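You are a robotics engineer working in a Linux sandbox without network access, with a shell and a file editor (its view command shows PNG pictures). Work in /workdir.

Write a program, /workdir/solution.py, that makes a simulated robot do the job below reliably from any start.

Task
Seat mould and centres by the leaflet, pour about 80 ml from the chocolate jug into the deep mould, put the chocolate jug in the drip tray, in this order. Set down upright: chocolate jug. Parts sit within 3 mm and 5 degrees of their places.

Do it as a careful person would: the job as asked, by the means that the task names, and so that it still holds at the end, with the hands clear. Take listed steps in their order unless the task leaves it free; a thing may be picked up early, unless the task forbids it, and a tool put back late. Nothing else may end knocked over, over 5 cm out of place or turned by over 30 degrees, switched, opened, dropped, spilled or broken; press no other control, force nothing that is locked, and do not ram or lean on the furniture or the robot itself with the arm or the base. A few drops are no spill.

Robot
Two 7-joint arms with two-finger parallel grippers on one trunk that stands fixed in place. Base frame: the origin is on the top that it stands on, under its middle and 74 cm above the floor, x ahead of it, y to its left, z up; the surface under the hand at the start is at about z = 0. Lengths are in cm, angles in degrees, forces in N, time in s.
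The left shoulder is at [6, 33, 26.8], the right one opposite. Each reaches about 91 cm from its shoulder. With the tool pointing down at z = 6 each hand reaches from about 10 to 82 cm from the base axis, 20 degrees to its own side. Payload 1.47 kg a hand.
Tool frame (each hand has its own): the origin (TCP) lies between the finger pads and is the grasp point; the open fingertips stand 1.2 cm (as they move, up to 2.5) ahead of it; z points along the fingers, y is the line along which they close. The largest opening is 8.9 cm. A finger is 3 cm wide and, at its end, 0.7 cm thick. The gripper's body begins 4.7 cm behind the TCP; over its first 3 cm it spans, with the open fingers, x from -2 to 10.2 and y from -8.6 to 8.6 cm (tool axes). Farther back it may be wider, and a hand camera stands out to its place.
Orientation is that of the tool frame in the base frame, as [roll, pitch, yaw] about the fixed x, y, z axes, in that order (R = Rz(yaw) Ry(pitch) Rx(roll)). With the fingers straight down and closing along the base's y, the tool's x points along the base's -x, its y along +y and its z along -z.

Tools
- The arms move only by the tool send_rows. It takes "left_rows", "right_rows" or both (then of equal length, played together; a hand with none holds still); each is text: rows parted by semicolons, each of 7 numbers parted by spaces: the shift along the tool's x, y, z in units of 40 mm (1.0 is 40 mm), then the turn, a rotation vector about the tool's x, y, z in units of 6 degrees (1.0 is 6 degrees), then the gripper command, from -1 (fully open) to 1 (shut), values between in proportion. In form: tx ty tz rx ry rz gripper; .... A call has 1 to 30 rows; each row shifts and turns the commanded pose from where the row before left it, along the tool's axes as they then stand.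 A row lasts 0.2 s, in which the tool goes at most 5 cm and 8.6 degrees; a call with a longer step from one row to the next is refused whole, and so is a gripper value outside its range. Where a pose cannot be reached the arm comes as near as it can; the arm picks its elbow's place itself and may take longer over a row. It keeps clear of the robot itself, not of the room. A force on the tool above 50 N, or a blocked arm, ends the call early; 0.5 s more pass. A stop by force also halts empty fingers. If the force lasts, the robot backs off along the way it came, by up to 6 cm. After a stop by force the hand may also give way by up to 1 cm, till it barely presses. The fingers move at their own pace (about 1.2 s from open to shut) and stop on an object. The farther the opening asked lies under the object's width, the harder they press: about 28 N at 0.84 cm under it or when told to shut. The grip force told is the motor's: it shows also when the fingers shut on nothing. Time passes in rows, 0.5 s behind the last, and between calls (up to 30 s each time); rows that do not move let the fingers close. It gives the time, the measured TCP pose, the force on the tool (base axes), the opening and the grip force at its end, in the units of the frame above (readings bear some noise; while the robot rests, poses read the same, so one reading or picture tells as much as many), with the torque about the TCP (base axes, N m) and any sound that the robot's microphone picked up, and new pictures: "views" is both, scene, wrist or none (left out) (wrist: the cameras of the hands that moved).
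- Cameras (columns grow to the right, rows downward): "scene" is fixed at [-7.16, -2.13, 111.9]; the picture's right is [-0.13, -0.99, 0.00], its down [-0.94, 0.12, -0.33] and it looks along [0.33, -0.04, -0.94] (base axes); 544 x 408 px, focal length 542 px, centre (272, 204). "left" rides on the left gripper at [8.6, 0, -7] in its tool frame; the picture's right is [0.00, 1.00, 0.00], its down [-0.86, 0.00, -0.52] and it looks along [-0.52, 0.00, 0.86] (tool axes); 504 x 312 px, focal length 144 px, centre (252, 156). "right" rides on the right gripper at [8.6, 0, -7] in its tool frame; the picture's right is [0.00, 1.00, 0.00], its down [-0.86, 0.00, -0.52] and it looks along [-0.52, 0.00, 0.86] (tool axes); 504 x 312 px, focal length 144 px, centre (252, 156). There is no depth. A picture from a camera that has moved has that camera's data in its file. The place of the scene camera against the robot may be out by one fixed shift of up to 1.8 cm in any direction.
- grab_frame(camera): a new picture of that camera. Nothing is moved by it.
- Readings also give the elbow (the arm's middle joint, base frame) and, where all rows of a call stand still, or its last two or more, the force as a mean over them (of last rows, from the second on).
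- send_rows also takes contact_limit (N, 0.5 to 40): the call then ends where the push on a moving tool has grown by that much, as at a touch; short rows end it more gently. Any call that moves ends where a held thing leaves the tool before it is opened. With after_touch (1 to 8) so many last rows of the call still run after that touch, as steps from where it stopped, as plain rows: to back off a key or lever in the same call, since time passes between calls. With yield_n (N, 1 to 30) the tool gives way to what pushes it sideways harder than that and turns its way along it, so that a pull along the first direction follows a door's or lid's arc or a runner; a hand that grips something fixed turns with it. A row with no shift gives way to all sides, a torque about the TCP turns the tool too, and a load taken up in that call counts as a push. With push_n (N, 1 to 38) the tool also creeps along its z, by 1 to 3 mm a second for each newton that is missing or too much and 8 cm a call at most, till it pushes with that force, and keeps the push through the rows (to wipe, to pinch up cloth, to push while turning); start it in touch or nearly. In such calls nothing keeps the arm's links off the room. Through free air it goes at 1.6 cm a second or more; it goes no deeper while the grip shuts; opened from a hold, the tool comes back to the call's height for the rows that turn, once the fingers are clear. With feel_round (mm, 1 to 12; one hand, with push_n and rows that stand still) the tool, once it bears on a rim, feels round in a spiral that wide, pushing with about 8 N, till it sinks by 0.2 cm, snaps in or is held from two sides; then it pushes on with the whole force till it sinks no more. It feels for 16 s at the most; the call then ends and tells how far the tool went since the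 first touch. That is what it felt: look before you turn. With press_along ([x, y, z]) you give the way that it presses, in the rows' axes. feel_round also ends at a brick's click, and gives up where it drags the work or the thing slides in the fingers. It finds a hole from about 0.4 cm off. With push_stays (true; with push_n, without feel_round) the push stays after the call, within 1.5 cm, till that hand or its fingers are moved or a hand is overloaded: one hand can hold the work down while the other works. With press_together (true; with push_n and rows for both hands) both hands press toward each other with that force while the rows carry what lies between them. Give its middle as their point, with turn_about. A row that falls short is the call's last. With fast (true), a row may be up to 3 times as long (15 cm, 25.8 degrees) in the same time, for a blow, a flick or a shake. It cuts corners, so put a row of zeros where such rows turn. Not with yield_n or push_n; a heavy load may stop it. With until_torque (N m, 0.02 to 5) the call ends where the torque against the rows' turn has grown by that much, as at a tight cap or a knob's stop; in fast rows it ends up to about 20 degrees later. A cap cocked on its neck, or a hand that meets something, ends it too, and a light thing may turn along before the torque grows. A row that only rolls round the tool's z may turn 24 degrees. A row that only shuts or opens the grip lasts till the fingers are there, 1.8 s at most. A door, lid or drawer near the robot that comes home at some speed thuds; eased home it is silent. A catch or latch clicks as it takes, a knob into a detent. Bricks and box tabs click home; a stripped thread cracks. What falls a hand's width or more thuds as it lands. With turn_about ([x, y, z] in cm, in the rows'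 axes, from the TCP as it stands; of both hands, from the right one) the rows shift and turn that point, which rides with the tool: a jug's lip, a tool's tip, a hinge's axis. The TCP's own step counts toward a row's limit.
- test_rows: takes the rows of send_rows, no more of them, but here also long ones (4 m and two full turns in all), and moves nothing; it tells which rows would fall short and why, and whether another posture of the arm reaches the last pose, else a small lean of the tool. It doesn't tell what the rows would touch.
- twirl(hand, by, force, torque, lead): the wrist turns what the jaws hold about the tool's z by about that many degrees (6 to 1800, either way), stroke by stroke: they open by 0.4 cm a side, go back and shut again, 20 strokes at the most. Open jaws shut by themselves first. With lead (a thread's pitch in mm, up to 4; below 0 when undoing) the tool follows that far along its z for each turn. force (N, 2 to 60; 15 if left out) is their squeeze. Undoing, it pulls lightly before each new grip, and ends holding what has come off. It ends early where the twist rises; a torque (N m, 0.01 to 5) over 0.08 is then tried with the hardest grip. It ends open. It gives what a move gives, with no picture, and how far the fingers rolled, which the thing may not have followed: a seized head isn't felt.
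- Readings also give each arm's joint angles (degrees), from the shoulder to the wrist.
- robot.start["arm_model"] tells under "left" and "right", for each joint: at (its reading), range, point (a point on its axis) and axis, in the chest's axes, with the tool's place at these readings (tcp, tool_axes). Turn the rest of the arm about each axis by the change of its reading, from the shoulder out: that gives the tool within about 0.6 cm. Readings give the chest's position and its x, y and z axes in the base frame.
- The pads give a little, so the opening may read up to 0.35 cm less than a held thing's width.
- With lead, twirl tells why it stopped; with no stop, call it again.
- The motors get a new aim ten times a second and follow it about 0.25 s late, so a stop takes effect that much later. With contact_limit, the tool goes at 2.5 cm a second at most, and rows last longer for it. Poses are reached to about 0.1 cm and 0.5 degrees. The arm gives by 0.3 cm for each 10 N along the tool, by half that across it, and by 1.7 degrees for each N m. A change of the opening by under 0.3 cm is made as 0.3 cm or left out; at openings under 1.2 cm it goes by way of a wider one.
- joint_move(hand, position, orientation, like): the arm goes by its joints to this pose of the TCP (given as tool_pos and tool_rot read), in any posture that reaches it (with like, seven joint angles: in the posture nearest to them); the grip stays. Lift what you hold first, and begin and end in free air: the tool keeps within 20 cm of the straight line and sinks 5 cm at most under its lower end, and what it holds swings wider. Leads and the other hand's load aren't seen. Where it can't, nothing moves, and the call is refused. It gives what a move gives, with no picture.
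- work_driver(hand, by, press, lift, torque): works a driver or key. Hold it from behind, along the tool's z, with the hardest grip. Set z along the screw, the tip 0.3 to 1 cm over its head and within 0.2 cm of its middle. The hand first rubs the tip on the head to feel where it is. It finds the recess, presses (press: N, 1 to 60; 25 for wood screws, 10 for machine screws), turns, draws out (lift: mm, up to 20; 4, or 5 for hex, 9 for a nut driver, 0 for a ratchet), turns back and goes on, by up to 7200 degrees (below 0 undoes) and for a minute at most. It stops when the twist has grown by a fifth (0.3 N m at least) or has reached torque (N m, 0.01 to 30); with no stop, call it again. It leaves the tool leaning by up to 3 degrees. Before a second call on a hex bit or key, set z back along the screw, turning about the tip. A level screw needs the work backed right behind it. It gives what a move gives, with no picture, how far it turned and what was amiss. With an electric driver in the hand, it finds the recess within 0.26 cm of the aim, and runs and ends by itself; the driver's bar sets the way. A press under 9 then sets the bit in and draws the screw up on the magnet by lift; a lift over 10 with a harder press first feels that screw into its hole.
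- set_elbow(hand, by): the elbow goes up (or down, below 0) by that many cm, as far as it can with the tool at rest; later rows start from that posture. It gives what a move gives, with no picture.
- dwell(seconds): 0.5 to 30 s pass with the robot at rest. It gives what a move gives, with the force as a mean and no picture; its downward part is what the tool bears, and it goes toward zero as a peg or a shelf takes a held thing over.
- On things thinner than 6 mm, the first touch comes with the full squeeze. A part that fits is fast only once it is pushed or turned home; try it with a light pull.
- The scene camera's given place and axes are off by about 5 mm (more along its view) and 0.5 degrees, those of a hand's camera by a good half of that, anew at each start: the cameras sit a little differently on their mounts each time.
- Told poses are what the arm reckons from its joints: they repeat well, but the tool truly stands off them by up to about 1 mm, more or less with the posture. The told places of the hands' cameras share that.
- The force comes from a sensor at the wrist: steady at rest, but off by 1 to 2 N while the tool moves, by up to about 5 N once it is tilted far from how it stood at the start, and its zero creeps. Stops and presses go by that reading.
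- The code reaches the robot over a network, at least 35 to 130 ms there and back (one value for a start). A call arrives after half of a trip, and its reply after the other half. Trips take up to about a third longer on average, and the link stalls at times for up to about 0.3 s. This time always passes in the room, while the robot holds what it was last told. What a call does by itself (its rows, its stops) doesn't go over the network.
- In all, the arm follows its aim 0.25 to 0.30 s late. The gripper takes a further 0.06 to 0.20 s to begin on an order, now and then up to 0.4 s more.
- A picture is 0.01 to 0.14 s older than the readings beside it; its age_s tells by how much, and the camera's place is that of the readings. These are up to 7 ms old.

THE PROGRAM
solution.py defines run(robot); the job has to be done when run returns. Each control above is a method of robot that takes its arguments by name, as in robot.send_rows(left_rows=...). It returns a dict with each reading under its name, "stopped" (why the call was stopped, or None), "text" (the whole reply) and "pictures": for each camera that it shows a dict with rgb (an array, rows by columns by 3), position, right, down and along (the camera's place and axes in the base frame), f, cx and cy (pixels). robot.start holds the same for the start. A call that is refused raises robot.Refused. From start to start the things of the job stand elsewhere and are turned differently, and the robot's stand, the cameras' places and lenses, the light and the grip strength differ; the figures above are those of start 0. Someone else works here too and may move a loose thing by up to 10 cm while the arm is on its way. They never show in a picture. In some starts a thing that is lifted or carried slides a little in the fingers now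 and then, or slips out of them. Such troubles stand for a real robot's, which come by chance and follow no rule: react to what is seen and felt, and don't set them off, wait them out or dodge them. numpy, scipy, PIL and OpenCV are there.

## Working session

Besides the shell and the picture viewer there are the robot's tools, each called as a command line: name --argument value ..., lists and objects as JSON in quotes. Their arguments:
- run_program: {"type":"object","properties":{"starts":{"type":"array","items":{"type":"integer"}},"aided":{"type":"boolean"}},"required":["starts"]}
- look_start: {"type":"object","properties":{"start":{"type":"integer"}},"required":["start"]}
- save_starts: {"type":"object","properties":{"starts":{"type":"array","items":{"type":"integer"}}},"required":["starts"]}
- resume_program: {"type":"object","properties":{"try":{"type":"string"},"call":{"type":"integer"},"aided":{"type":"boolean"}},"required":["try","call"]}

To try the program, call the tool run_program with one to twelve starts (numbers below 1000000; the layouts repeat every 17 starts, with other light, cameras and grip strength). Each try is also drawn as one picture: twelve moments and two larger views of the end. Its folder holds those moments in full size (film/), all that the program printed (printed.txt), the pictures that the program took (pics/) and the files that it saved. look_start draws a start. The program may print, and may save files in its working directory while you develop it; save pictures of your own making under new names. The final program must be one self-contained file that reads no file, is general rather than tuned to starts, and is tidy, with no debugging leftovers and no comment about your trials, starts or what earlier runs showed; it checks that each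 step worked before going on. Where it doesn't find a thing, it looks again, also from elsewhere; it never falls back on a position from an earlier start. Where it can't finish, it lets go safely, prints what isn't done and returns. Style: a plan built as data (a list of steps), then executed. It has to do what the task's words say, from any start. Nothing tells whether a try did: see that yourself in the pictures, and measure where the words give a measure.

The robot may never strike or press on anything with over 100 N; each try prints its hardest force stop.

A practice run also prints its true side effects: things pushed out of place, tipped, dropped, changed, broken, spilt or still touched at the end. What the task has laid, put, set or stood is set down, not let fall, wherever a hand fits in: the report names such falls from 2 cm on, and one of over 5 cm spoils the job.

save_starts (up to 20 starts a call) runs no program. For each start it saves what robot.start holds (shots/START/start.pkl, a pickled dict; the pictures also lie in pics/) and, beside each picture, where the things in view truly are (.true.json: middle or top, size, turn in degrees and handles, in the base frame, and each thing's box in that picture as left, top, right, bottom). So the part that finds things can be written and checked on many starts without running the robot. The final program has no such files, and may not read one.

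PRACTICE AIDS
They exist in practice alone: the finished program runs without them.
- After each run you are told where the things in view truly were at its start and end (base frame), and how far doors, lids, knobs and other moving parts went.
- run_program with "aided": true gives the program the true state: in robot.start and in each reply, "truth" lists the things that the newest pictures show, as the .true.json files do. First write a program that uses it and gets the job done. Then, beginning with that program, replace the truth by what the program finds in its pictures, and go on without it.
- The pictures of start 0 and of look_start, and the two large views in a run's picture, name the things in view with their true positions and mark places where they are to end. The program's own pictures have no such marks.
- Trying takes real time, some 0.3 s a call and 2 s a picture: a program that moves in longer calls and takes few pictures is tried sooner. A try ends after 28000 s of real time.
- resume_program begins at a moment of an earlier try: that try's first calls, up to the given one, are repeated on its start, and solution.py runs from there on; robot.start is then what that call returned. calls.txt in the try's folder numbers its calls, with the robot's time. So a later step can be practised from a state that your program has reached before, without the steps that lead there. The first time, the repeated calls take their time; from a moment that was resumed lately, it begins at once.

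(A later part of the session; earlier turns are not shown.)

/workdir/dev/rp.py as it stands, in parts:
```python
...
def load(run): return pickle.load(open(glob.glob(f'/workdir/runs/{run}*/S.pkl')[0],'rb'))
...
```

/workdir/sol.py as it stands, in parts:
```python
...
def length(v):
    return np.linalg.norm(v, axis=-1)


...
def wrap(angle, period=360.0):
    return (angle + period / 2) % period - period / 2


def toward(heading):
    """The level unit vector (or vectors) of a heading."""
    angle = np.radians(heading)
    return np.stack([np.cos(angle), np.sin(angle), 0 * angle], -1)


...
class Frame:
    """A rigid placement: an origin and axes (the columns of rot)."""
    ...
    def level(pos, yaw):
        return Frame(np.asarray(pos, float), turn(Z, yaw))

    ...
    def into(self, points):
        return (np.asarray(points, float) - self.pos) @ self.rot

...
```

View /tmp/m.png

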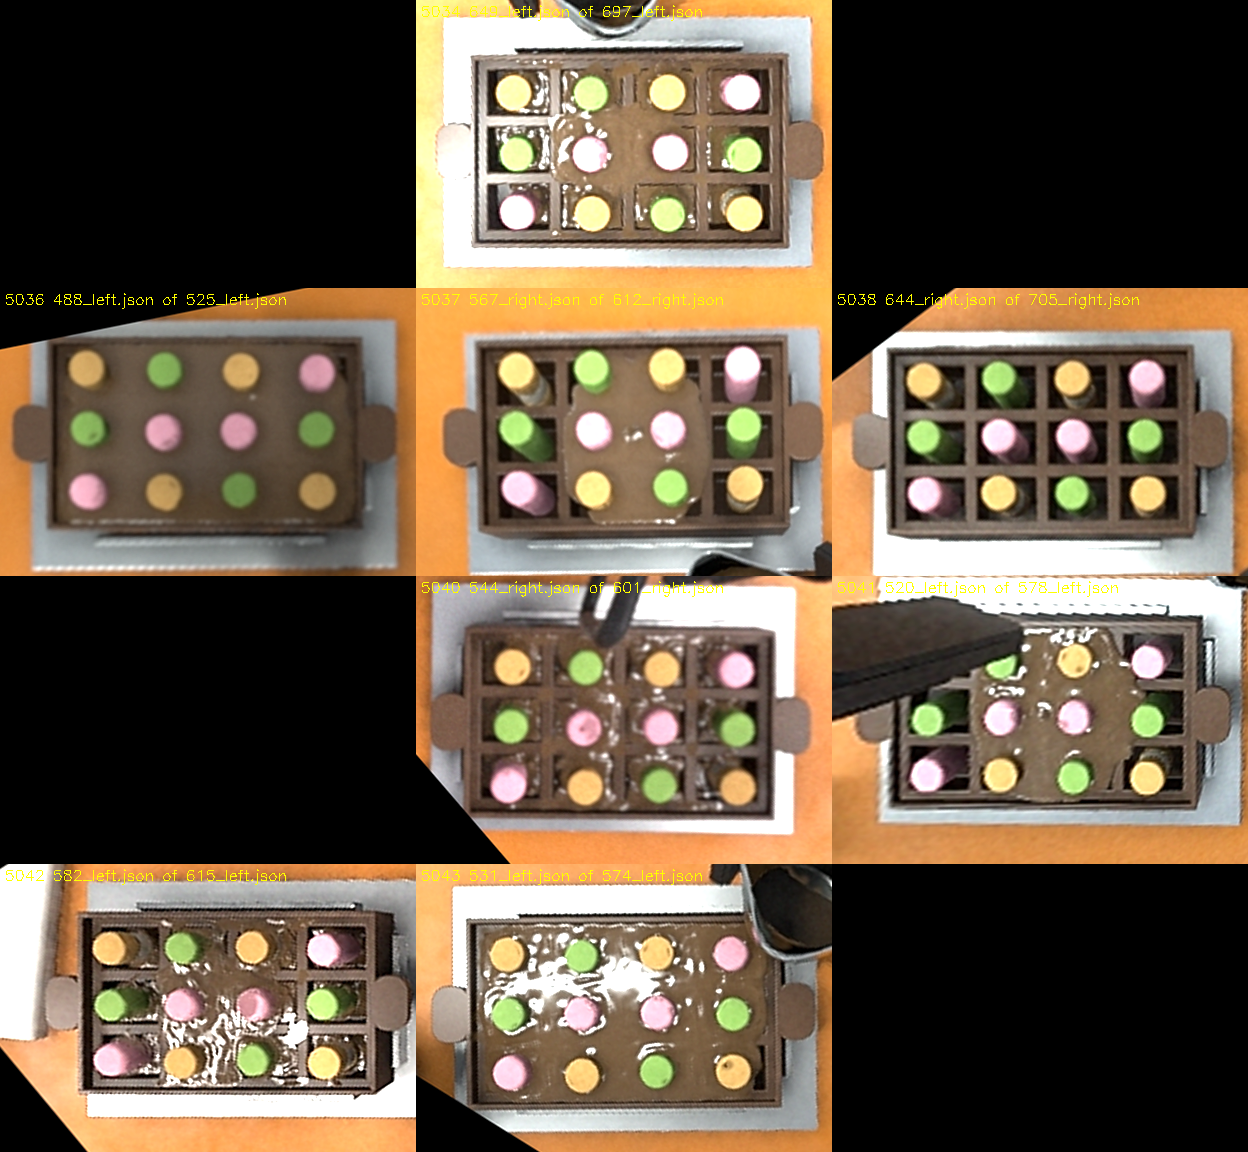

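```bash
cd /workdir && cat dev/seats.py dev/log.py && ls runs | awk -F_ '{print $1}' | uniq -c | tail -25
```

```text
"""exact seat errors from the truth in the hook's log of aided runs"""
from rp import *
G=np.array([[x,y,0] for x in(-6.9,-2.3,2.3,6.9) for y in(-3.6,0,3.6)])
for d in sorted(glob.glob(f'/workdir/runs/{sys.argv[1]}_start*')):
    S=pickle.load(open(d+'/S.pkl','rb')); best=None
    for s in S:
        T=s['truth'] or []; m=[t for t in T if t['name']=='deep mould']; c=[t for t in T if t['name']=='steel carrier']; P=[t for t in T if t['name'].endswith('centre')]
        if m and c and len(P)==12: best=m[0],c[0],P
    if not best: print(d,'none'); continue
    m,c,P=best; M=Frame.level(np.array(m['centre']),m['yaw']); C=Frame.level(np.array(c['centre']),c['yaw']); X_=np.array([p['centre'] for p in P])
    e=lambda F:length((F.into(X_)*(1,1,0))[:,None]-G).min(1)
    print(d.split('/')[-1],f"mould off {apart(M.pos,C.pos):.2f} {wrap(m['yaw']-c['yaw'],180):.1f}deg; centres vs mould max {e(M).max():.2f} mean {e(M).mean():.2f}; vs carrier max {e(C).max():.2f}; tilt max {max(p.get('tilt',0) for p in P)}")
# dev hook: logs calls, fits and truth; does not change behaviour
import pickle as _pk, time as _time, sys as _sys, traceback as _tb
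_LOG=open('log.txt','w'); _S=[]; _B={}
np.set_printoptions(suppress=True,precision=2,linewidth=200)
def _log(*a):
    b=_B.get('b'); print(f"{b.readings['t']:6.1f}" if b else '',*a,file=_LOG,flush=True)
_call=Rig.call
def _callw(self,control,**k):
    _B['b']=self; _B['n']=_B.get('n',0)+1
    try: r=_call(self,control,**k)
    except Setback as e: _log('  REFUSED',str(e)[:60],k.get('hand'),np.round(k.get('like',0)).tolist(),np.round(k.get('position',0),1)); raise
    if r.get('truth') is not None:
        old=_B.get('truth') or []; _B['truth']=r['truth']; P=lambda t:np.array(t.get('centre',t.get('top')))
        for t in r['truth']:
            o=min([u for u in old if u['name']==t['name']],key=lambda u:length(P(u)-P(t)),default=None); h=[a.held for a in self.arms if a.held]
            if o and len(old)==len(r['truth']) and (length(P(o)-P(t))>0.45 or abs(o.get('tilt',0)-t.get('tilt',0))>6) and not (h and h[0].name in t['name'] and length(h[0].frame.pos-P(t))<(0.45 if h[0].name in LOOKS else 5.5)): _log('    TRUTH',t['name'],P(o),o.get('tilt'),'->',P(t),t.get('tilt'))
    if control!='grab_frame':
        h=k.get('hand') or ('left' if 'left_rows' in k else 'right' if 'right_rows' in k else self.active.hand); a=self.arms[h=='right']; p=a.pose
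        _log(f"  #{_B['n']} {control[:5]} {h[0]} {p.pos} h{wrap(p.heading):.0f} p{p.pitch:.0f} q{a.posture.round().astype(int).tolist() if control=='joint_move' else ''} o{a.reading('opening')} g{a.reading('grasp_force')} F{a.reading('contact_force')}",(r.get('stopped') or '').replace('the force on the tool changed by as much as was asked','TOUCH').split(';')[0],r.get('sound') or '','<'.join(_sys._getframe(i).f_code.co_name for i in (3,4,5)) if control=='send_rows' else '')
    return r
Rig.call=_callw
_look=Arm.look
def _lookw(self):
    v=_look(self); f=_sys._getframe(1); names=[]
    while f and len(names)<3: names.append(f.f_code.co_name); f=f.f_back
    v.index=len(_S)
    _S.append(dict(tag='<'.join(names),hand=self.hand,rgb=v.rgb,told=(v.told.pos,v.told.rot),focal=v.focal,middle=v.middle,tool=(v.tool.pos,v.tool.rot),opening=v.opening,truth=_B.get('truth'),error=self.camera.error.copy(),table=self.camera.table,things=[(t.name,t.frame.pos,t.frame.rot) for t in self.rig.things],walls=[(t.frame.pos,t.frame.rot) for t in self.rig.fixtures if t.name=='wall'],top=self.rig.table and (self.rig.table.frame.pos,self.rig.table.frame.rot,self.rig.table.parts[0].long,self.rig.table.parts[0].wide),q=self.posture))
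    _log(f"  #{_B['n']} look {v.index} {_S[-1]['tag']}")
    return v
Arm.look=_lookw
def _true(name,pos):
    c=[t for t in _B.get('truth') or [] if name in t['name']]
    if not c: return ''
    t=min(c,key=lambda t:apart(t.get('centre',t.get('top')),pos)); p=np.array(t.get('centre',t.get('top')))
    return f"true {p} y{t['yaw']} t{t.get('tilt')} d{(pos-p)[:2]}"
_fit=fit
def fit(shape,frame,views,*a,**k):
    F=_fit(shape,frame,views,*a,**k); n=next((n for n,s in SHAPES.items() if s is shape),None); who=_sys._getframe(1).f_code.co_name
    if n and who not in('<genexpr>','slid_jug'): _log(f"    fit {n} {[getattr(v,'index',-1) for v in views][-3:]} s{F.support:.2f}/{F.count} {F.frame.pos} y{F.frame.yaw:.1f} t{F.frame.tilt:.1f} moved{F.frame.pos-frame.pos}",_true(n.split()[-1],F.frame.pos))
    return F
def _wrap(name,after=None):
    f=globals()[name]
    def g(*a,**k):
        r=f(*a,**k); _log('   ',name,after(r,*a) if after else r); return r
    globals()[name]=g
_wrap('pinch',lambda r,b,a,c:f"{c.name} {a.asked} {a.reading('grasp_force')}"); _wrap("contents"); _wrap("gauge"); _wrap('seat_miss',lambda r,b,c,cav:f"{r:.2f} {b['mould'].frame.into(c.frame.pos)-seat(cav)}"); _wrap('mould_is_seated'); _wrap('tilt_keeping')
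_meas=Bench.measure
def _measw(self,t,views,*a,**k):
    global best_of
    keep=best_of; got=[]; f0=t.frame
    def bo(fits): got.append(keep(fits)); return got[-1]
    best_of=bo
    try: r=_meas(self,t,views,*a,**k)
    finally: best_of=keep
    F=got[-1]; _log(f"    fit {t.name} {[getattr(v,'index',-1) for v in views][-3:]} s{F.support:.2f}/{F.count} {F.frame.pos} y{F.frame.yaw:.1f} t{F.frame.tilt:.1f} moved{F.frame.pos-f0.pos}",_true(t.name,F.frame.pos)); return r
Bench.measure=_measw
_oj=Bench.orient_jug
def _ojw(self,v): _oj(self,v); f=self['jug'].frame; _log(f'    oriented {f.pos} {f.yaw:.0f}',_true('jug',f.pos))
Bench.orient_jug=_ojw
_sj=Arm.sight_jug
def _sjw(self):
    global slid_jug
    keep=slid_jug; got=[]
    def sj(*a): got.append(keep(*a)); return got[-1]
    slid_jug=sj; f0=self.held.frame
    try: return _sj(self)
    finally:
        slid_jug=keep
        if got: F=got[-1]; t=[t for t in _B.get('truth') or [] if 'jug' in t['name']]; _log(f"    sight s{F.support:.2f}/{F.count} {F.frame.pos} t{F.frame.tilt:.0f} moved{F.frame.pos-f0.pos}", t and f"true {np.array(t[0].get('centre',t[0].get('top')))} t{t[0].get('tilt')}")
Arm.sight_jug=_sjw
_study=Bench.study
def _studyw(self,c):
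    r=_study(self,c); _log('    studied',c.name,c.frame.pos,f'tilt {c.frame.tilt:.0f} axis {bearing(c.frame.rot[:,2]):.0f}',_true(c.name,c.frame.pos),len(self.centres)); return r
Bench.study=_studyw
_co=carry_out
def carry_out(bench,step):
    _B['b']=bench; _log('STEP',step.text,f"(call {_B.get('n',0)})")
    if _B.get('stop') and _B['stop'] in step.text: return False
    return _co(bench,step)
_rec=recover
def recover(bench):
    _log('SETBACK',_sys.exc_info()[1]); _rec(bench)
_run=run
def run(robot):
    t0=_time.time(); c0=_time.process_time()
    try: _run(robot)
    finally:
        _pk.dump({k:v for k,v in robot.start.items() if k!='pictures'},open('start.pkl','wb')); _pk.dump(_S,open('S.pkl','wb')); print(f"real {_time.time()-t0:.0f} cpu {_time.process_time()-c0:.0f} pics {len(_S)}")
      1 033
      1 034
      1 035
      9 036
      1 037
      9 038
      8 039
      3 040
      8 041
      1 042
      1 043
      1 044
      7 045
      1 046
      8 047
      7 048
     10 049
     10 050
      2 051
     10 058
      7 059
     12 060
      2 061
      4 062
     12 063
```

```bash
cd /workdir && sed -n 620,1060p solution.py
```

```text
                free = free & (reach > 2.1 + 0.8 * (layer > 0.3))


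def share(mask):
    return mask / max(mask.sum(), 1)


def flat_distance(parts, points):
    return np.min([replace(part, low=-99.0, high=99.0).distance(points) for part in parts], 0)


def patch_stencil(*parts, rim=1.5):
    """Counts a shape, above all its edge, for and the ring round it against."""
    def stencil(points):
        gap = flat_distance(parts, points)
        inside = (share(gap < -0.2) + share((gap < -0.2) & (gap > -rim))) / 2
        return inside - share((gap > 0.3) & (gap < rim + 0.3))
    return stencil


def leaflet_stencil(points):
    """The foot of the sheet: something behind a line as long as it, bare table before it and at both ends."""
    u, v = abs(points[..., 0]) - SHEET.long / 2, points[..., 1]
    behind = (v > 0.2) & (v < 3.0)
    ends = share(behind & (u > 1.0) & (u < 4.0))
    return share(behind & (u < 0)) - 0.6 * share((u < 0) & (v < -0.2) & (v > -2.0)) - 0.4 * ends


@dataclass(frozen=True)
class Sign:
    """How a thing shows from above."""

    looks: object
    height: float
    stencil: object
    reach: float
    yaws: range
    least: float = 0.55


SIGNS = {
    "leaflet": Sign(not_table, 0.0, leaflet_stencil, 26, range(0, 360, 2), 0.7),
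    "carrier": Sign(pale_or_dark, 0.5, patch_stencil(CARRIER), 18, range(0, 180, 3)),
    "board": Sign(pale, 0.8, patch_stencil(BOARD), 17, range(0, 180, 3)),
    "tray": Sign(pale, 1.0, patch_stencil(TRAY), 11, range(0, 180, 4)),
    "mould": Sign(dark, 3.0, patch_stencil(MOULD, MOULD_TABS), 15, range(0, 180, 3), 0.45),
    "jug": Sign(dark, 7.8, patch_stencil(JUG, JUG_HANDLE, rim=1.0), 8, range(0, 360, 8), 0.3),
}


def brightness(colours):
    return np.log(colours[..., 0] + colours[..., 1] + 0.1)


def redness(colours):
    return np.log((colours[..., 0] + 0.02) / (colours[..., 1] + 0.02))


def yellowness(colours):
    return np.log((colours[..., 1] + 0.02) / (colours[..., 2] + 0.02))


PRINTED_HUES = {"marshmallow": -13, "biscuit": 59, "marzipan": 110}  # bearings of (redness, yellowness) from white


def read_leaflet(views, sheet):
    """The cavities with the kind of centre for each, in the order of the leaflet's steps."""
    chart = Chart(views, (-SHEET.long / 2 - 3, 0), (SHEET.long / 2 + 3, SHEET.wide), 0.12, sheet)
    marks = [replace(cylinder(0.4, 0, 0), x=cavity.x * DRAWING_SCALE, y=cavity.y * DRAWING_SCALE)
             for cavity in CAVITIES.values()]

    def dots(points):
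        gap = flat_distance(marks, points)
        return share(gap < 0) - share((gap > 0.4) & (gap < 0.7))

    drawing, contrast = chart.match(chart.layer(brightness, 0.0), dots, 6.5, range(-6, 7, 2))
    if contrast < 0.3:
        raise Setback("the leaflet's drawing does not show")
    colours = np.stack([chart.layer(cue, 0.0) for cue in (redness, yellowness)], -1)
    colours = np.nan_to_num(colours - np.nanmedian(colours, (0, 1))).astype(np.float32)

    def kind_at(place, size, leeway):
        near = length(drawing.into(chart.points) - (*place, 0)) < leeway
        colour = max(cv2.GaussianBlur(colours, (0, 0), size / 3 / chart.step)[near], key=length, default=np.zeros(2))
        for kind, hue in PRINTED_HUES.items():
            if length(colour) > 0.15 and abs(wrap(bearing(colour) - hue)) < 24:
                return kind
        raise Setback("the leaflet cannot be read from here")

    pattern = {cavity: kind_at((mark.x, mark.y), 0.7, 0.15) for cavity, mark in zip(CAVITIES, marks)}
    order = [kind_at(place, 1.6, 1.2) for place in STEP_ICONS]
    if set(order) != set(pattern.values()):
        raise Setback("the leaflet's steps do not match its drawing")
    return sorted(pattern.items(), key=lambda item: order.index(item[1]))


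# ---------------------------------------------------------------- measuring things

# Ways in which a fit may change a frame: shifts along and turns about its own axes.
FREE = np.eye(6)
LEVEL, SHIFTS, ROUND, ROLLING = FREE[[0, 1, 5]], FREE[:3], FREE[:5], FREE[1:4]
CAMERA_DOUBT = np.array([0.3, 0.3, 0.4, 0.35, 0.35, 0.35])
POSE_DOUBT = 0.04
LEAST_SUPPORT = {"carrier": 0.83, "board": 0.6, "tray": 0.55, "mould": 0.5, "jug": 0.45}


def rim(prism, height, step=0.4):
    """Points round a prism at a height and the edge's direction there, with the outside on its right."""
    points, normals = prism.outline(step)
    return points + height * Z, np.cross(Z, normals)


def silhouette(prism, eye, step=0.4, creases=False):
    """The outer edges of a prism as seen from an eye; with creases also the rest of the face that is turned to it."""
    points, normals = prism.outline(step)
    facing, along = dot(eye - points, normals) > 0, np.cross(Z, normals)
    edges = []
    for height, way, open_face in ((prism.high, 1, eye[2] > prism.high), (prism.low, -1, eye[2] < prism.low)):
        shown = (facing != open_face) | (creases and open_face)
        edges.append((points[shown] + height * Z, along[shown] * (way if open_face else -way)))
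    if not prism.core.any() and facing.any():
        heights = np.arange(prism.low + step / 2, prism.high, step)[:, None] * Z
        spread = np.degrees(np.arccos(prism.corner / apart(eye, (0, 0))))
        edges += [(prism.corner * toward(bearing(eye) + way * spread) + heights, np.tile(way * Z, (len(heights), 1)))
                  for way in (1, -1)]
    return joined(edges)


def joined(edges):
    return tuple(np.concatenate(part) for part in zip(*edges))


def in_sight(points, eye, screens):
    """Which points are not behind one of some things."""
    rays = points[:, None] + unit(eye - points)[:, None] * np.arange(0.4, 12, 0.4)[:, None]
    return np.all([np.ones(len(points), bool)] + [thing.distance(rays).min(1) > 0.1 for thing in screens], 0)


@dataclass(frozen=True)
class Shape:
    """What is fitted: edges(eye) in a thing's own axes, across which cue(colours) falls by at least `contrast`."""

    edges: object
    cue: object
    contrast: float


class Trace:
    """The edge points of a shape and where, within some pixels of the expected place, one view shows them."""

    def __init__(self, view, shape, frame, reach, screens=()):
        points, directions = shape.edges(frame.into(view.frame.pos))
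        pixels = view.project(frame.out(points))
        along = unit(view.project(frame.out(points + 0.05 * directions)) - pixels)
        normals = along @ [[0, 1], [-1, 0]]
        shown = view.shows(pixels + 2 * normals) & view.shows(pixels - 2 * normals)
        shown &= in_sight(frame.out(points), view.frame.pos, screens)
        self.view, self.points, self.normals = view, points[shown], normals[shown]
        offsets = np.arange(-reach - 1.5, reach + 1.6, 0.5)
        lines = pixels[shown, None] + offsets[:, None] * self.normals[:, None]
        image = view.filtered(shape.cue)
        profile = np.mean([view.sample(image, lines + side * along[shown, None]) for side in (-1, 0, 1)], 0)
        fall = profile[:, :-4] - profile[:, 4:]
        fall = (fall if fall.ndim == 2 else length(fall)) * view.shows(lines[:, 2:-2])
        peak = (fall * np.exp(-(offsets[2:-2] / reach) ** 2 / 2))[:, 1:-1].argmax(1) + 1
        before, top, after = (fall[np.arange(len(peak)), peak + i] for i in (-1, 0, 1))
        between = np.clip((after - before) / np.maximum(4 * top - 2 * before - 2 * after, 1e-6), -1, 1)
        self.found = pixels[shown] + (offsets[peak + 2] + between / 2)[:, None] * self.normals
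        self.weights = ramp(top, shape.contrast / 2, shape.contrast)

    def misses(self, frame, error=None):
        return dot(self.view.project(frame.out(self.points), error) - self.found, self.normals)


@dataclass(frozen=True)
class Fit:
    """A measured frame, the share of the edges in sight that bear it out, and how many those are."""

    frame: Frame
    support: float
    count: int

    @staticmethod
    def of(frame, traces):
        hits = np.concatenate([trace.weights * ramp(abs(trace.misses(frame)), 1.4, 0.7) for trace in traces])
        return Fit(frame, hits.sum() / max(len(hits), 1), len(hits))


def best_of(fits):
    return max(fits, key=lambda found: found.support)


def softened(misses, scale):
    """Residuals whose squares grow ever more slowly beyond a scale, so that stray edges count little."""
    return np.sign(misses) * scale * np.sqrt(np.log1p((misses / scale) ** 2))


def sliding(frame):
    """The ways of a level shift."""
    return np.pad(frame.rot[:2], ((0, 0), (0, 3)))


def fit(shape, frame, views, ways, reaches, screens=()):
    """Changes a frame in some ways until a shape's edges lie on the pictures', sought within ever fewer pixels."""
    for reach in reaches:
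        traces = [Trace(view, shape, frame, reach, screens) for view in views]

        def residuals(change):
            moved = frame.nudged(change @ ways)
            return np.concatenate([*(trace.weights * softened(trace.misses(moved), reach / 4) for trace in traces),
                                   change @ ways * (1, 1, 1, 0.03, 0.03, 0.03)])

        frame = frame.nudged(least_squares(residuals, np.zeros(len(ways)), method="lm", xtol=1e-3).x @ ways)
    return Fit.of(frame, traces)


def calibrate(shape, frame, views):
    """Finds a camera's mounting error from views of one level thing; each may be off as the arm's pose may be."""
    camera = views[0].camera
    for reach in (8, 4, 2):
        traces = [Trace(view, shape, frame, reach) for view in views]

        def residuals(values):
            moved, error, slips = frame.nudged(values[:3] @ LEVEL), values[3:9], values[9:].reshape(-1, 6)
            misses = [trace.weights * softened(trace.misses(moved, error + slip * POSE_DOUBT), reach / 4) / 0.5
                      for trace, slip in zip(traces, slips)]
            return np.concatenate([*misses, error / CAMERA_DOUBT, slips.ravel()])

        values = least_squares(residuals, np.r_[0, 0, 0, camera.error, np.zeros(6 * len(views))], method="lm").x
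        frame, camera.error = frame.nudged(values[:3] @ LEVEL), values[3:9]
    return Fit.of(frame, traces)


def greyness(colours):
    return colours[..., 2] - colours[..., 0]


def glow(colours):
    """Unlike brightness, it has its edge half way up a blurred step from dark to light."""
    return colours[..., 0] + colours[..., 1]


def darkness(colours):
    return -brightness(colours)


def shade_and_hue(colours):
    red, green, blue = np.moveaxis(np.log(colours + (0.1, 0.15, 0.25)), -1, 0)
    return np.stack([0.8 * green, 2 * (red - green), blue - green], -1)


def blueness(colours):
    return np.log(colours[..., 2] + 0.2)


def lack_of_brown(colours):
    """Blind to white glints."""
    return colours[..., 2] * np.exp(WHITE_HUE.sum()) - colours[..., 0]


def jug_rim(eye):
    """Both edges of the jug's bright rim, which runs out into the spout and looks wider from afar."""
    def ring(way, angles):
        radius = 2.83 + way * 0.0085 * length(eye - JUG.high * Z) + SPOUT_LENGTH * np.exp(-(angles / 21) ** 2)
        return toward(angles) * radius[:, None] + JUG.high * Z

    around = np.arange(-178.0, 180, 4)
    return joined((ring(way, angles), way * unit(ring(way, angles + 1) - ring(way, angles - 1)))
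                  for way, angles in ((1, around), (-1, around[abs(around) > 40])))


def cavity_rims(squash=1.0):
    points, directions = joined(rim(cavity, cavity.high, 0.7) for cavity in CAVITIES.values())
    return points * (1, squash, 1), directions


def flat_shape(edges, cue, contrast):
    return Shape(lambda eye: edges, cue, contrast)


SHAPES = {
    "carrier": flat_shape(rim(CARRIER, CARRIER.high, 0.8), greyness, 0.3),
    "mould": flat_shape(cavity_rims(), darkness, 0.2),
    "held mould": flat_shape(cavity_rims(MOULD_SQUASH), darkness, 0.2),
    "jug": Shape(jug_rim, blueness, 0.3),
    "board": flat_shape(rim(BOARD, BOARD.high, 0.8), greyness, 0.3),
    "tray": flat_shape(rim(TRAY, TRAY.high, 0.5), greyness, 0.3),
    "centre": Shape(lambda eye: silhouette(cylinder(1.02, -0.95, 0.95), eye, 0.25, True), shade_and_hue, 0.25),
    "standing centre": Shape(lambda eye: silhouette(cylinder(1.02, -0.75, 1.0), eye, 0.25, True), shade_and_hue, 0.25),
    "seated centre": flat_shape(rim(cylinder(1.02, 0, 0), 1.04, 0.25), glow, 0.25),
}


def slid_jug(view, jug):
    """The fit of a jug in the hand that is about at a frame, or has slid down from there."""
    found = fit(SHAPES["jug"], jug, [view], SHIFTS, (5, 3, 2))
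    if found.support > 0.7:
        return found
    return best_of(fit(SHAPES["jug"], jug.nudged(-slide * FREE[2]), [view], SHIFTS, (7, 4, 3, 2))
                   for slide in np.arange(0, 4.1, 0.5))


def chocolate_level(view, jug):
    """How high the chocolate stands in the jug, from the edge of its surface; None if that does not show."""
    eye, outward = jug.into(view.frame.pos), toward(np.arange(0, 360, 4))
    levels = np.arange(0, JUG.high - 1.5, 0.04)[:, None, None]
    edges = np.interp(levels, *JUG_NARROWING) * outward + levels * Z
    pixels = view.project(jug.out(edges))
    at_mouth = edges + (JUG.high - levels) / (eye[2] - levels) * (eye - edges)
    shown = (length(at_mouth[..., :2]) < JUG_BORE - 0.3) & view.shows(pixels)
    across = 1.2 * unit(view.project(jug.out(edges + 0.05 * outward)) - pixels)
    inside, outside = (view.sample(view.filtered(lack_of_brown), pixels + side * across) for side in (-1, 1))
    scores = (np.clip((inside - outside) / 0.12, -1, 1) * shown).sum(1) / np.maximum(shown.sum(1), 25)
    return levels.flat[scores.argmax()] if scores.max() > 0.25 else None


# ---------------------------------------------------------------- the arms

TRAVEL_ROOM, WIDE_BERTH = 1.0, 3.5  # the least gap round a moving hand, and the gap that an empty one tries to keep
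LINK_ROOM = 0.8
SHOULDER_BULGE, PARKED_RADIUS = 8.7, 6.4
HOVER = 4.0
SHOULDER_UP = -np.eye(7)[1]
MOST_EFFORT, MOST_USES = 3.0, 4
STEADY, GENTLE, SLOW, CREEP = (2.0, 6.0), (1.0, 4.0), (0.45, 1.2), (0.18, 1.0)  # cm and degrees a row


def as_path(poses):
    """Poses as the lines (x, y, z, heading, pitch) of an array."""
    path = np.array([[*pose.pos, pose.heading, pose.pitch] for pose in poses])
    path[:, 3] = np.unwrap(path[:, 3], period=360)
    return path


def paced(path, pace):
    """The poses along a path in equal steps of at most pace = (cm, degrees), without its start."""
    steps = np.diff(path, axis=0)
    marks = np.cumsum([0, *np.maximum(length(steps[:, :3]) / pace[0], length(steps[:, 3:]) / pace[1]) + 1e-6])
    stops = np.linspace(0, marks[-1], int(marks[-1]) + 2)[1:]
    lines = np.stack([np.interp(stops, marks, column) for column in path.T], 1)
    return [Pose(line[:3], *line[3:]) for line in lines]


def frames_of(poses):
    return [pose.frame for pose in poses]


def detours(start, goal):
    """Lists of poses by which to go from one pose to another: directly, then up, across and down."""
    yield [start, goal]
    top = max(start.pos[2], goal.pos[2])
    for height in [top] + [height for height in (11, 15, 23, 37) if height > top + 1]:
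        raised = [pose.raised(height - pose.pos[2]) for pose in (start, goal) if height > pose.pos[2] + 0.5]
        if raised:
            yield [start, *raised, goal]


class Arm:
    """One arm with its hand and camera."""

    def __init__(self, rig, hand):
        self.rig, self.hand = rig, hand
        self.model = Kinematics(rig.robot.start, hand)
        self.camera = Camera()
        self.asked = FULL_OPENING
        self.held, self.hold, self.origin, self.width = None, None, None, 0.0
        self.barred = []  # postures in which it would have run into something unknown
        self.home = Pose(self.model.shoulder * Y + (48, 0, 37), 0.0, 10.0)
        postures = self.model.postures(self.home.frame)
        self.home_posture = postures[self.model.strain(postures).argmin()]
        links = self.model.links(self.home_posture[None])[0]
        housing = self.model.shoulder - SHOULDER_BULGE * self.model.side * Y
        column = self.model.shoulder * (1, 1, 0) + grid([0.0, 1.2], [-1.2, 1.2], range(4, 27, 4))
        self.parked = np.vstack([links, np.linspace(housing, links[0], 7)[:-1], column,
                                 (housing + self.model.shoulder) / 2,
                                 self.home.frame.out(grid([0], [-5, 5], [-3, -10]))])

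    # What the arm knows

    def reading(self, name):
        return self.rig.readings[f"{self.hand}_{name}"]

    @property
    def frame(self):
        rot = Rotation.from_euler("xyz", self.reading("tool_rot"), degrees=True).as_matrix()
        return Frame(np.array(self.reading("tool_pos")), rot)

    @property
    def pose(self):
        return Pose.of(self.frame)

    @property
    def posture(self):
        return np.array(self.reading("joint angles"))

    @property
    def has_jug(self):
        return self.held is not None and self.held.name == "jug"

    def azimuth(self, point):
        return bearing(point - self.model.shoulder)

    def twist(self, pose):
        return wrap(pose.heading - self.azimuth(pose.pos))

    def unhandiness(self, point):
        return abs(apart(point, self.model.shoulder) - 45) / 25 + 0.4 * (self is not self.rig.active)

    # What it could do

    def gaps(self, points, touching=()):
        """How far points are from everything but the load and what may be touched, with the other arm at its home."""
        between = length(points[..., None, :] - self.rig.other(self).parked).min(-1) - PARKED_RADIUS
        return np.minimum(self.rig.gaps(points, (self.held, *touching)), between)

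    def rooms(self, frames, opening=None, touching=()):
        """The gap round the hand at each frame: as it is, with what it holds, or else empty at that opening."""
        spheres, inland = hand_spheres(self.asked if opening is None else opening), np.inf
        if self.held and opening is None:
            load = self.hold.out(np.concatenate([part.skin(0.8) for part in self.held.parts]))
            spheres = np.concatenate([spheres, np.pad(load, ((0, 0), (0, 1)))])
            inland = self.rig.inland(np.array([frame.out(self.hold.pos) for frame in frames])) - 2
        points = np.array([frame.out(spheres[:, :3]) for frame in frames])
        return np.minimum((self.gaps(points, touching) - spheres[:, 3]).min(1), inland)

    def room(self, frames, opening=None, touching=()):
        return self.rooms(frames, opening, touching).min()

    @property
    def berth(self):
        return TRAVEL_ROOM if self.held else WIDE_BERTH

    def clears(self, frames, berth):
        """Whether a way keeps a gap round the hand, as far as its ends allow."""
        rooms, places = self.rooms(frames), np.array([frame.pos for frame in frames])
        allowed = [rooms[end] - 0.1 + 0.2 * length(places - places[end]) for end in (0, -1)]
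        return all(rooms >= np.min(allowed, 0).clip(max=berth))

    def link_room(self, postures):
        """The least gap round the arm in each of some postures."""
        return self.gaps(self.model.links(postures)).min(-1) - LINK_RADIUS
```

```bash
cd /workdir && cat > dev/errs.py <<'E'
"""decompose the seat errors of aided runs"""
from rp import *
np.set_printoptions(suppress=True,precision=2,linewidth=200)
G=np.array([[x,y,0] for x in(-6.9,-2.3,2.3,6.9) for y in(-3.6,0,3.6)])
rows=[]
for pat in sys.argv[1:]:
  for d in sorted(glob.glob(f'/workdir/runs/{pat}_start*')):
    if not os.path.exists(d+'/S.pkl'): continue
    S=pickle.load(open(d+'/S.pkl','rb')); best=None
    for s in S:
        T=s['truth'] or []; m=[t for t in T if t['name']=='deep mould']; c=[t for t in T if t['name']=='steel carrier']; P=[t for t in T if t['name'].endswith('centre')]
        if m and c and len(P)==12: best=m[0],c[0],P
    if not best: continue
    m,c,P=best
    # heading of the hand when the mould was set down
    hs=[s for s in S if s['tag'].startswith('measure_hold')]
    hx=hs[-1]['tool'][1][:,0] if hs else np.array([1,0,0])
    yaw=c['yaw']; 
    if toward(yaw)@hx<0: yaw+=180
    C=Frame.level(np.array(c['centre']),yaw); M=Frame.level(np.array(m['centre']),yaw+wrap(m['yaw']-yaw,180)); X_=np.array([p['centre'] for p in P])
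    L=C.into(X_)*(1,1,0); E=L-G[length(L[:,None]-G).argmin(1)]; g=L-E
    if length(E).max()>0.8: continue
    mo=C.into(M.pos)[:2]; mean=E.mean(0)[:2]; rot=np.degrees(np.cross(g,E)[:,2].sum()/(g**2).sum())
    res=E-E.mean(0)-np.cross(Z*np.radians(rot),g)
    rows.append([*mo,*mean,*(mean-mo),rot,res[:,0].std(),res[:,1].std(),length(E).max()])
    print(d.split('/')[-1],hs[-1]['hand'][0],'mould',mo,f'{wrap(M.yaw-C.yaw):.0f}','centres mean vs carrier',mean,'vs mould',mean-mo,f'rot {rot:.2f}','scatter',res[:,:2].std(0),f'max {length(E).max():.2f}')
R=np.array(rows); np.set_printoptions(precision=3); print(len(R)); print('mean',R.mean(0)); print('std ',R.std(0))
E
./py dev/errs.py 045 047 048 049 051 058 059 061 062
```

```text
045_start343 r mould [0. 0.] 0 centres mean vs carrier [0.03 0.04] vs mould [0.03 0.04] rot 0.23 scatter [0.08 0.05] max 0.20
045_start344 r mould [-0.1  -0.03] 0 centres mean vs carrier [-0.09 -0.06] vs mould [ 0.01 -0.03] rot 0.03 scatter [0.08 0.06] max 0.25
045_start345 l mould [0.07 0.12] 0 centres mean vs carrier [0.07 0.11] vs mould [ 0.   -0.01] rot 0.17 scatter [0.07 0.06] max 0.27
045_start346 r mould [0.1  0.03] 1 centres mean vs carrier [ 0.05 -0.04] vs mould [-0.04 -0.06] rot 0.88 scatter [0.05 0.09] max 0.27
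045_start350 r mould [ 0.09 -0.11] 0 centres mean vs carrier [ 0.12 -0.07] vs mould [0.03 0.03] rot 0.10 scatter [0.06 0.05] max 0.24
045_start356 r mould [0. 0.] 0 centres mean vs carrier [-0.   -0.07] vs mould [-0.   -0.07] rot 0.50 scatter [0.05 0.07] max 0.24
048_start348 l mould [-0.03  0.09] -1 centres mean vs carrier [-0.01  0.1 ] vs mould [0.02 0.01] rot -0.51 scatter [0.09 0.05] max 0.26
048_start351 r mould [0. 0.] 0 centres mean vs carrier [-0.03 -0.04] vs mould [-0.03 -0.04] rot 0.28 scatter [0.07 0.03] max 0.19
048_start352 r mould [0. 0.] 0 centres mean vs carrier [-0.01  0.03] vs mould [-0.01  0.03] rot -0.05 scatter [0.06 0.06] max 0.18
048_start353 r mould [0. 0.] 0 centres mean vs carrier [-0.02 -0.04] vs mould [-0.02 -0.04] rot 0.25 scatter [0.07 0.04] max 0.17
048_start357 r mould [0. 0.] 0 centres mean vs carrier [ 0.03 -0.02] vs mould [ 0.03 -0.02] rot -0.08 scatter [0.08 0.05] max 0.17
048_start362 l mould [0.1  0.03] 0 centres mean vs carrier [0.04 0.06] vs mould [-0.05  0.04] rot -0.26 scatter [0.06 0.05] max 0.20
048_start365 l mould [0. 0.] -1 centres mean vs carrier [ 0.05 -0.01] vs mould [ 0.05 -0.01] rot -0.66 scatter [0.06 0.06] max 0.23
049_start5001 r mould [0. 0.] 0 centres mean vs carrier [ 0.09 -0.02] vs mould [ 0.09 -0.02] rot -0.02 scatter [0.05 0.06] max 0.20
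049_start5002 r mould [ 0.03 -0.1 ] 0 centres mean vs carrier [ 0.03 -0.03] vs mould [-0.    0.06] rot 0.13 scatter [0.04 0.05] max 0.12
049_start5003 l mould [-0.03  0.1 ] 0 centres mean vs carrier [-0.06  0.09] vs mould [-0.03 -0.01] rot 0.08 scatter [0.1  0.05] max 0.25
049_start5004 r mould [0. 0.] 1 centres mean vs carrier [ 0.   -0.03] vs mould [ 0.   -0.03] rot 0.66 scatter [0.07 0.07] max 0.24
049_start5005 r mould [ 0.1  -0.03] 0 centres mean vs carrier [ 0.12 -0.12] vs mould [ 0.03 -0.09] rot 0.46 scatter [0.06 0.05] max 0.29
049_start5006 l mould [0. 0.] 0 centres mean vs carrier [-0.05  0.07] vs mould [-0.05  0.07] rot -0.50 scatter [0.05 0.06] max 0.17
049_start5007 r mould [0. 0.] 0 centres mean vs carrier [-0.02 -0.06] vs mould [-0.02 -0.06] rot -0.59 scatter [0.07 0.05] max 0.20
049_start5008 r mould [0. 0.] 0 centres mean vs carrier [ 0.05 -0.04] vs mould [ 0.05 -0.04] rot 0.25 scatter [0.05 0.04] max 0.18
049_start5009 r mould [ 0.01 -0.1 ] 0 centres mean vs carrier [ 0.05 -0.07] vs mould [0.04 0.03] rot 0.24 scatter [0.06 0.03] max 0.20
049_start5010 r mould [0.  0.1] 0 centres mean vs carrier [0.13 0.1 ] vs mould [ 0.12 -0.  ] rot -0.52 scatter [0.06 0.06] max 0.26
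051_start5014 r mould [-0.09  0.11] 0 centres mean vs carrier [-0.13  0.05] vs mould [-0.04 -0.06] rot 0.27 scatter [0.06 0.06] max 0.28
051_start5017 r mould [-0.14  0.02] 1 centres mean vs carrier [-0.14  0.08] vs mould [0.   0.05] rot 0.24 scatter [0.09 0.04] max 0.31
058_start7002 r mould [0.13 0.06] 0 centres mean vs carrier [0.14 0.09] vs mould [0.01 0.02] rot -0.68 scatter [0.07 0.06] max 0.29
058_start7003 r mould [-0.11 -0.09] 1 centres mean vs carrier [-0.16 -0.08] vs mould [-0.06  0.01] rot 0.48 scatter [0.05 0.05] max 0.29
058_start7007 r mould [-0.01 -0.1 ] 0 centres mean vs carrier [ 0.02 -0.1 ] vs mould [ 0.02 -0.  ] rot 0.15 scatter [0.06 0.04] max 0.21
058_start7026 l mould [0.07 0.12] 0 centres mean vs carrier [0.2  0.19] vs mould [0.13 0.07] rot 0.85 scatter [0.06 0.07] max 0.37
058_start7029 l mould [0. 0.] -1 centres mean vs carrier [-0.06  0.03] vs mould [-0.06  0.03] rot -0.57 scatter [0.08 0.07] max 0.22
058_start7068 r mould [-0.  -0.1] 0 centres mean vs carrier [ 0.04 -0.07] vs mould [0.04 0.03] rot 0.16 scatter [0.09 0.06] max 0.20
058_start7094 l mould [-0.03  0.1 ] 1 centres mean vs carrier [0.03 0.15] vs mould [0.05 0.06] rot 0.38 scatter [0.06 0.04] max 0.27
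058_start7098 r mould [-0.1  -0.02] 0 centres mean vs carrier [-0.09 -0.05] vs mould [ 0.01 -0.03] rot -0.16 scatter [0.05 0.07] max 0.21
058_start7113 r mould [0.12 0.07] 0 centres mean vs carrier [0.15 0.05] vs mould [ 0.03 -0.02] rot 0.50 scatter [0.03 0.07] max 0.26
059_start7000 r mould [-0.1 -0.1] 0 centres mean vs carrier [-0.22 -0.14] vs mould [-0.12 -0.05] rot -0.00 scatter [0.05 0.06] max 0.35
059_start7043 l mould [-0.03  0.1 ] 1 centres mean vs carrier [0.04 0.15] vs mould [0.06 0.05] rot 0.81 scatter [0.06 0.08] max 0.33
059_start7046 l mould [-0.03  0.09] 0 centres mean vs carrier [-0.05  0.1 ] vs mould [-0.02  0.  ] rot -0.28 scatter [0.05 0.04] max 0.19
059_start7080 l mould [0.06 0.13] 0 centres mean vs carrier [0.08 0.15] vs mould [0.02 0.02] rot -0.35 scatter [0.04 0.06] max 0.30
059_start7084 r mould [0.  0.1] 0 centres mean vs carrier [0.   0.04] vs mould [-0.   -0.06] rot -0.30 scatter [0.06 0.07] max 0.18
059_start7095 r mould [-0.1  -0.03] 1 centres mean vs carrier [-0.09  0.03] vs mould [0.01 0.06] rot 0.96 scatter [0.06 0.03] max 0.24
059_start7119 r mould [ 0.1 -0.1] 0 centres mean vs carrier [ 0.17 -0.11] vs mould [ 0.07 -0.  ] rot 0.03 scatter [0.05 0.05] max 0.28
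061_start5023 l mould [0.06 0.13] -1 centres mean vs carrier [0.09 0.12] vs mould [ 0.03 -0.01] rot -0.80 scatter [0.05 0.07] max 0.37
061_start5030 r mould [0.13 0.06] 0 centres mean vs carrier [0.04 0.09] vs mould [-0.09  0.03] rot -0.34 scatter [0.05 0.06] max 0.25
062_start5017 r mould [-0.12  0.16] 0 centres mean vs carrier [-0.18  0.11] vs mould [-0.07 -0.05] rot 0.19 scatter [0.08 0.06] max 0.36
062_start5030 r mould [0.03 0.09] 0 centres mean vs carrier [-0.01  0.06] vs mould [-0.04 -0.04] rot -0.56 scatter [0.05 0.05] max 0.21
062_start7003 r mould [0. 0.] 0 centres mean vs carrier [-0.05 -0.05] vs mould [-0.05 -0.05] rot 0.08 scatter [0.05 0.04] max 0.15
062_start7026 l mould [0.07 0.12] 1 centres mean vs carrier [0.17 0.17] vs mould [0.1  0.04] rot 0.47 scatter [0.04 0.07] max 0.37
47
mean [ 0.005  0.022  0.011  0.02   0.006 -0.002  0.056  0.061  0.056  0.244]
std  [0.067 0.075 0.094 0.085 0.052 0.042 0.44  0.014 0.013 0.061]
```

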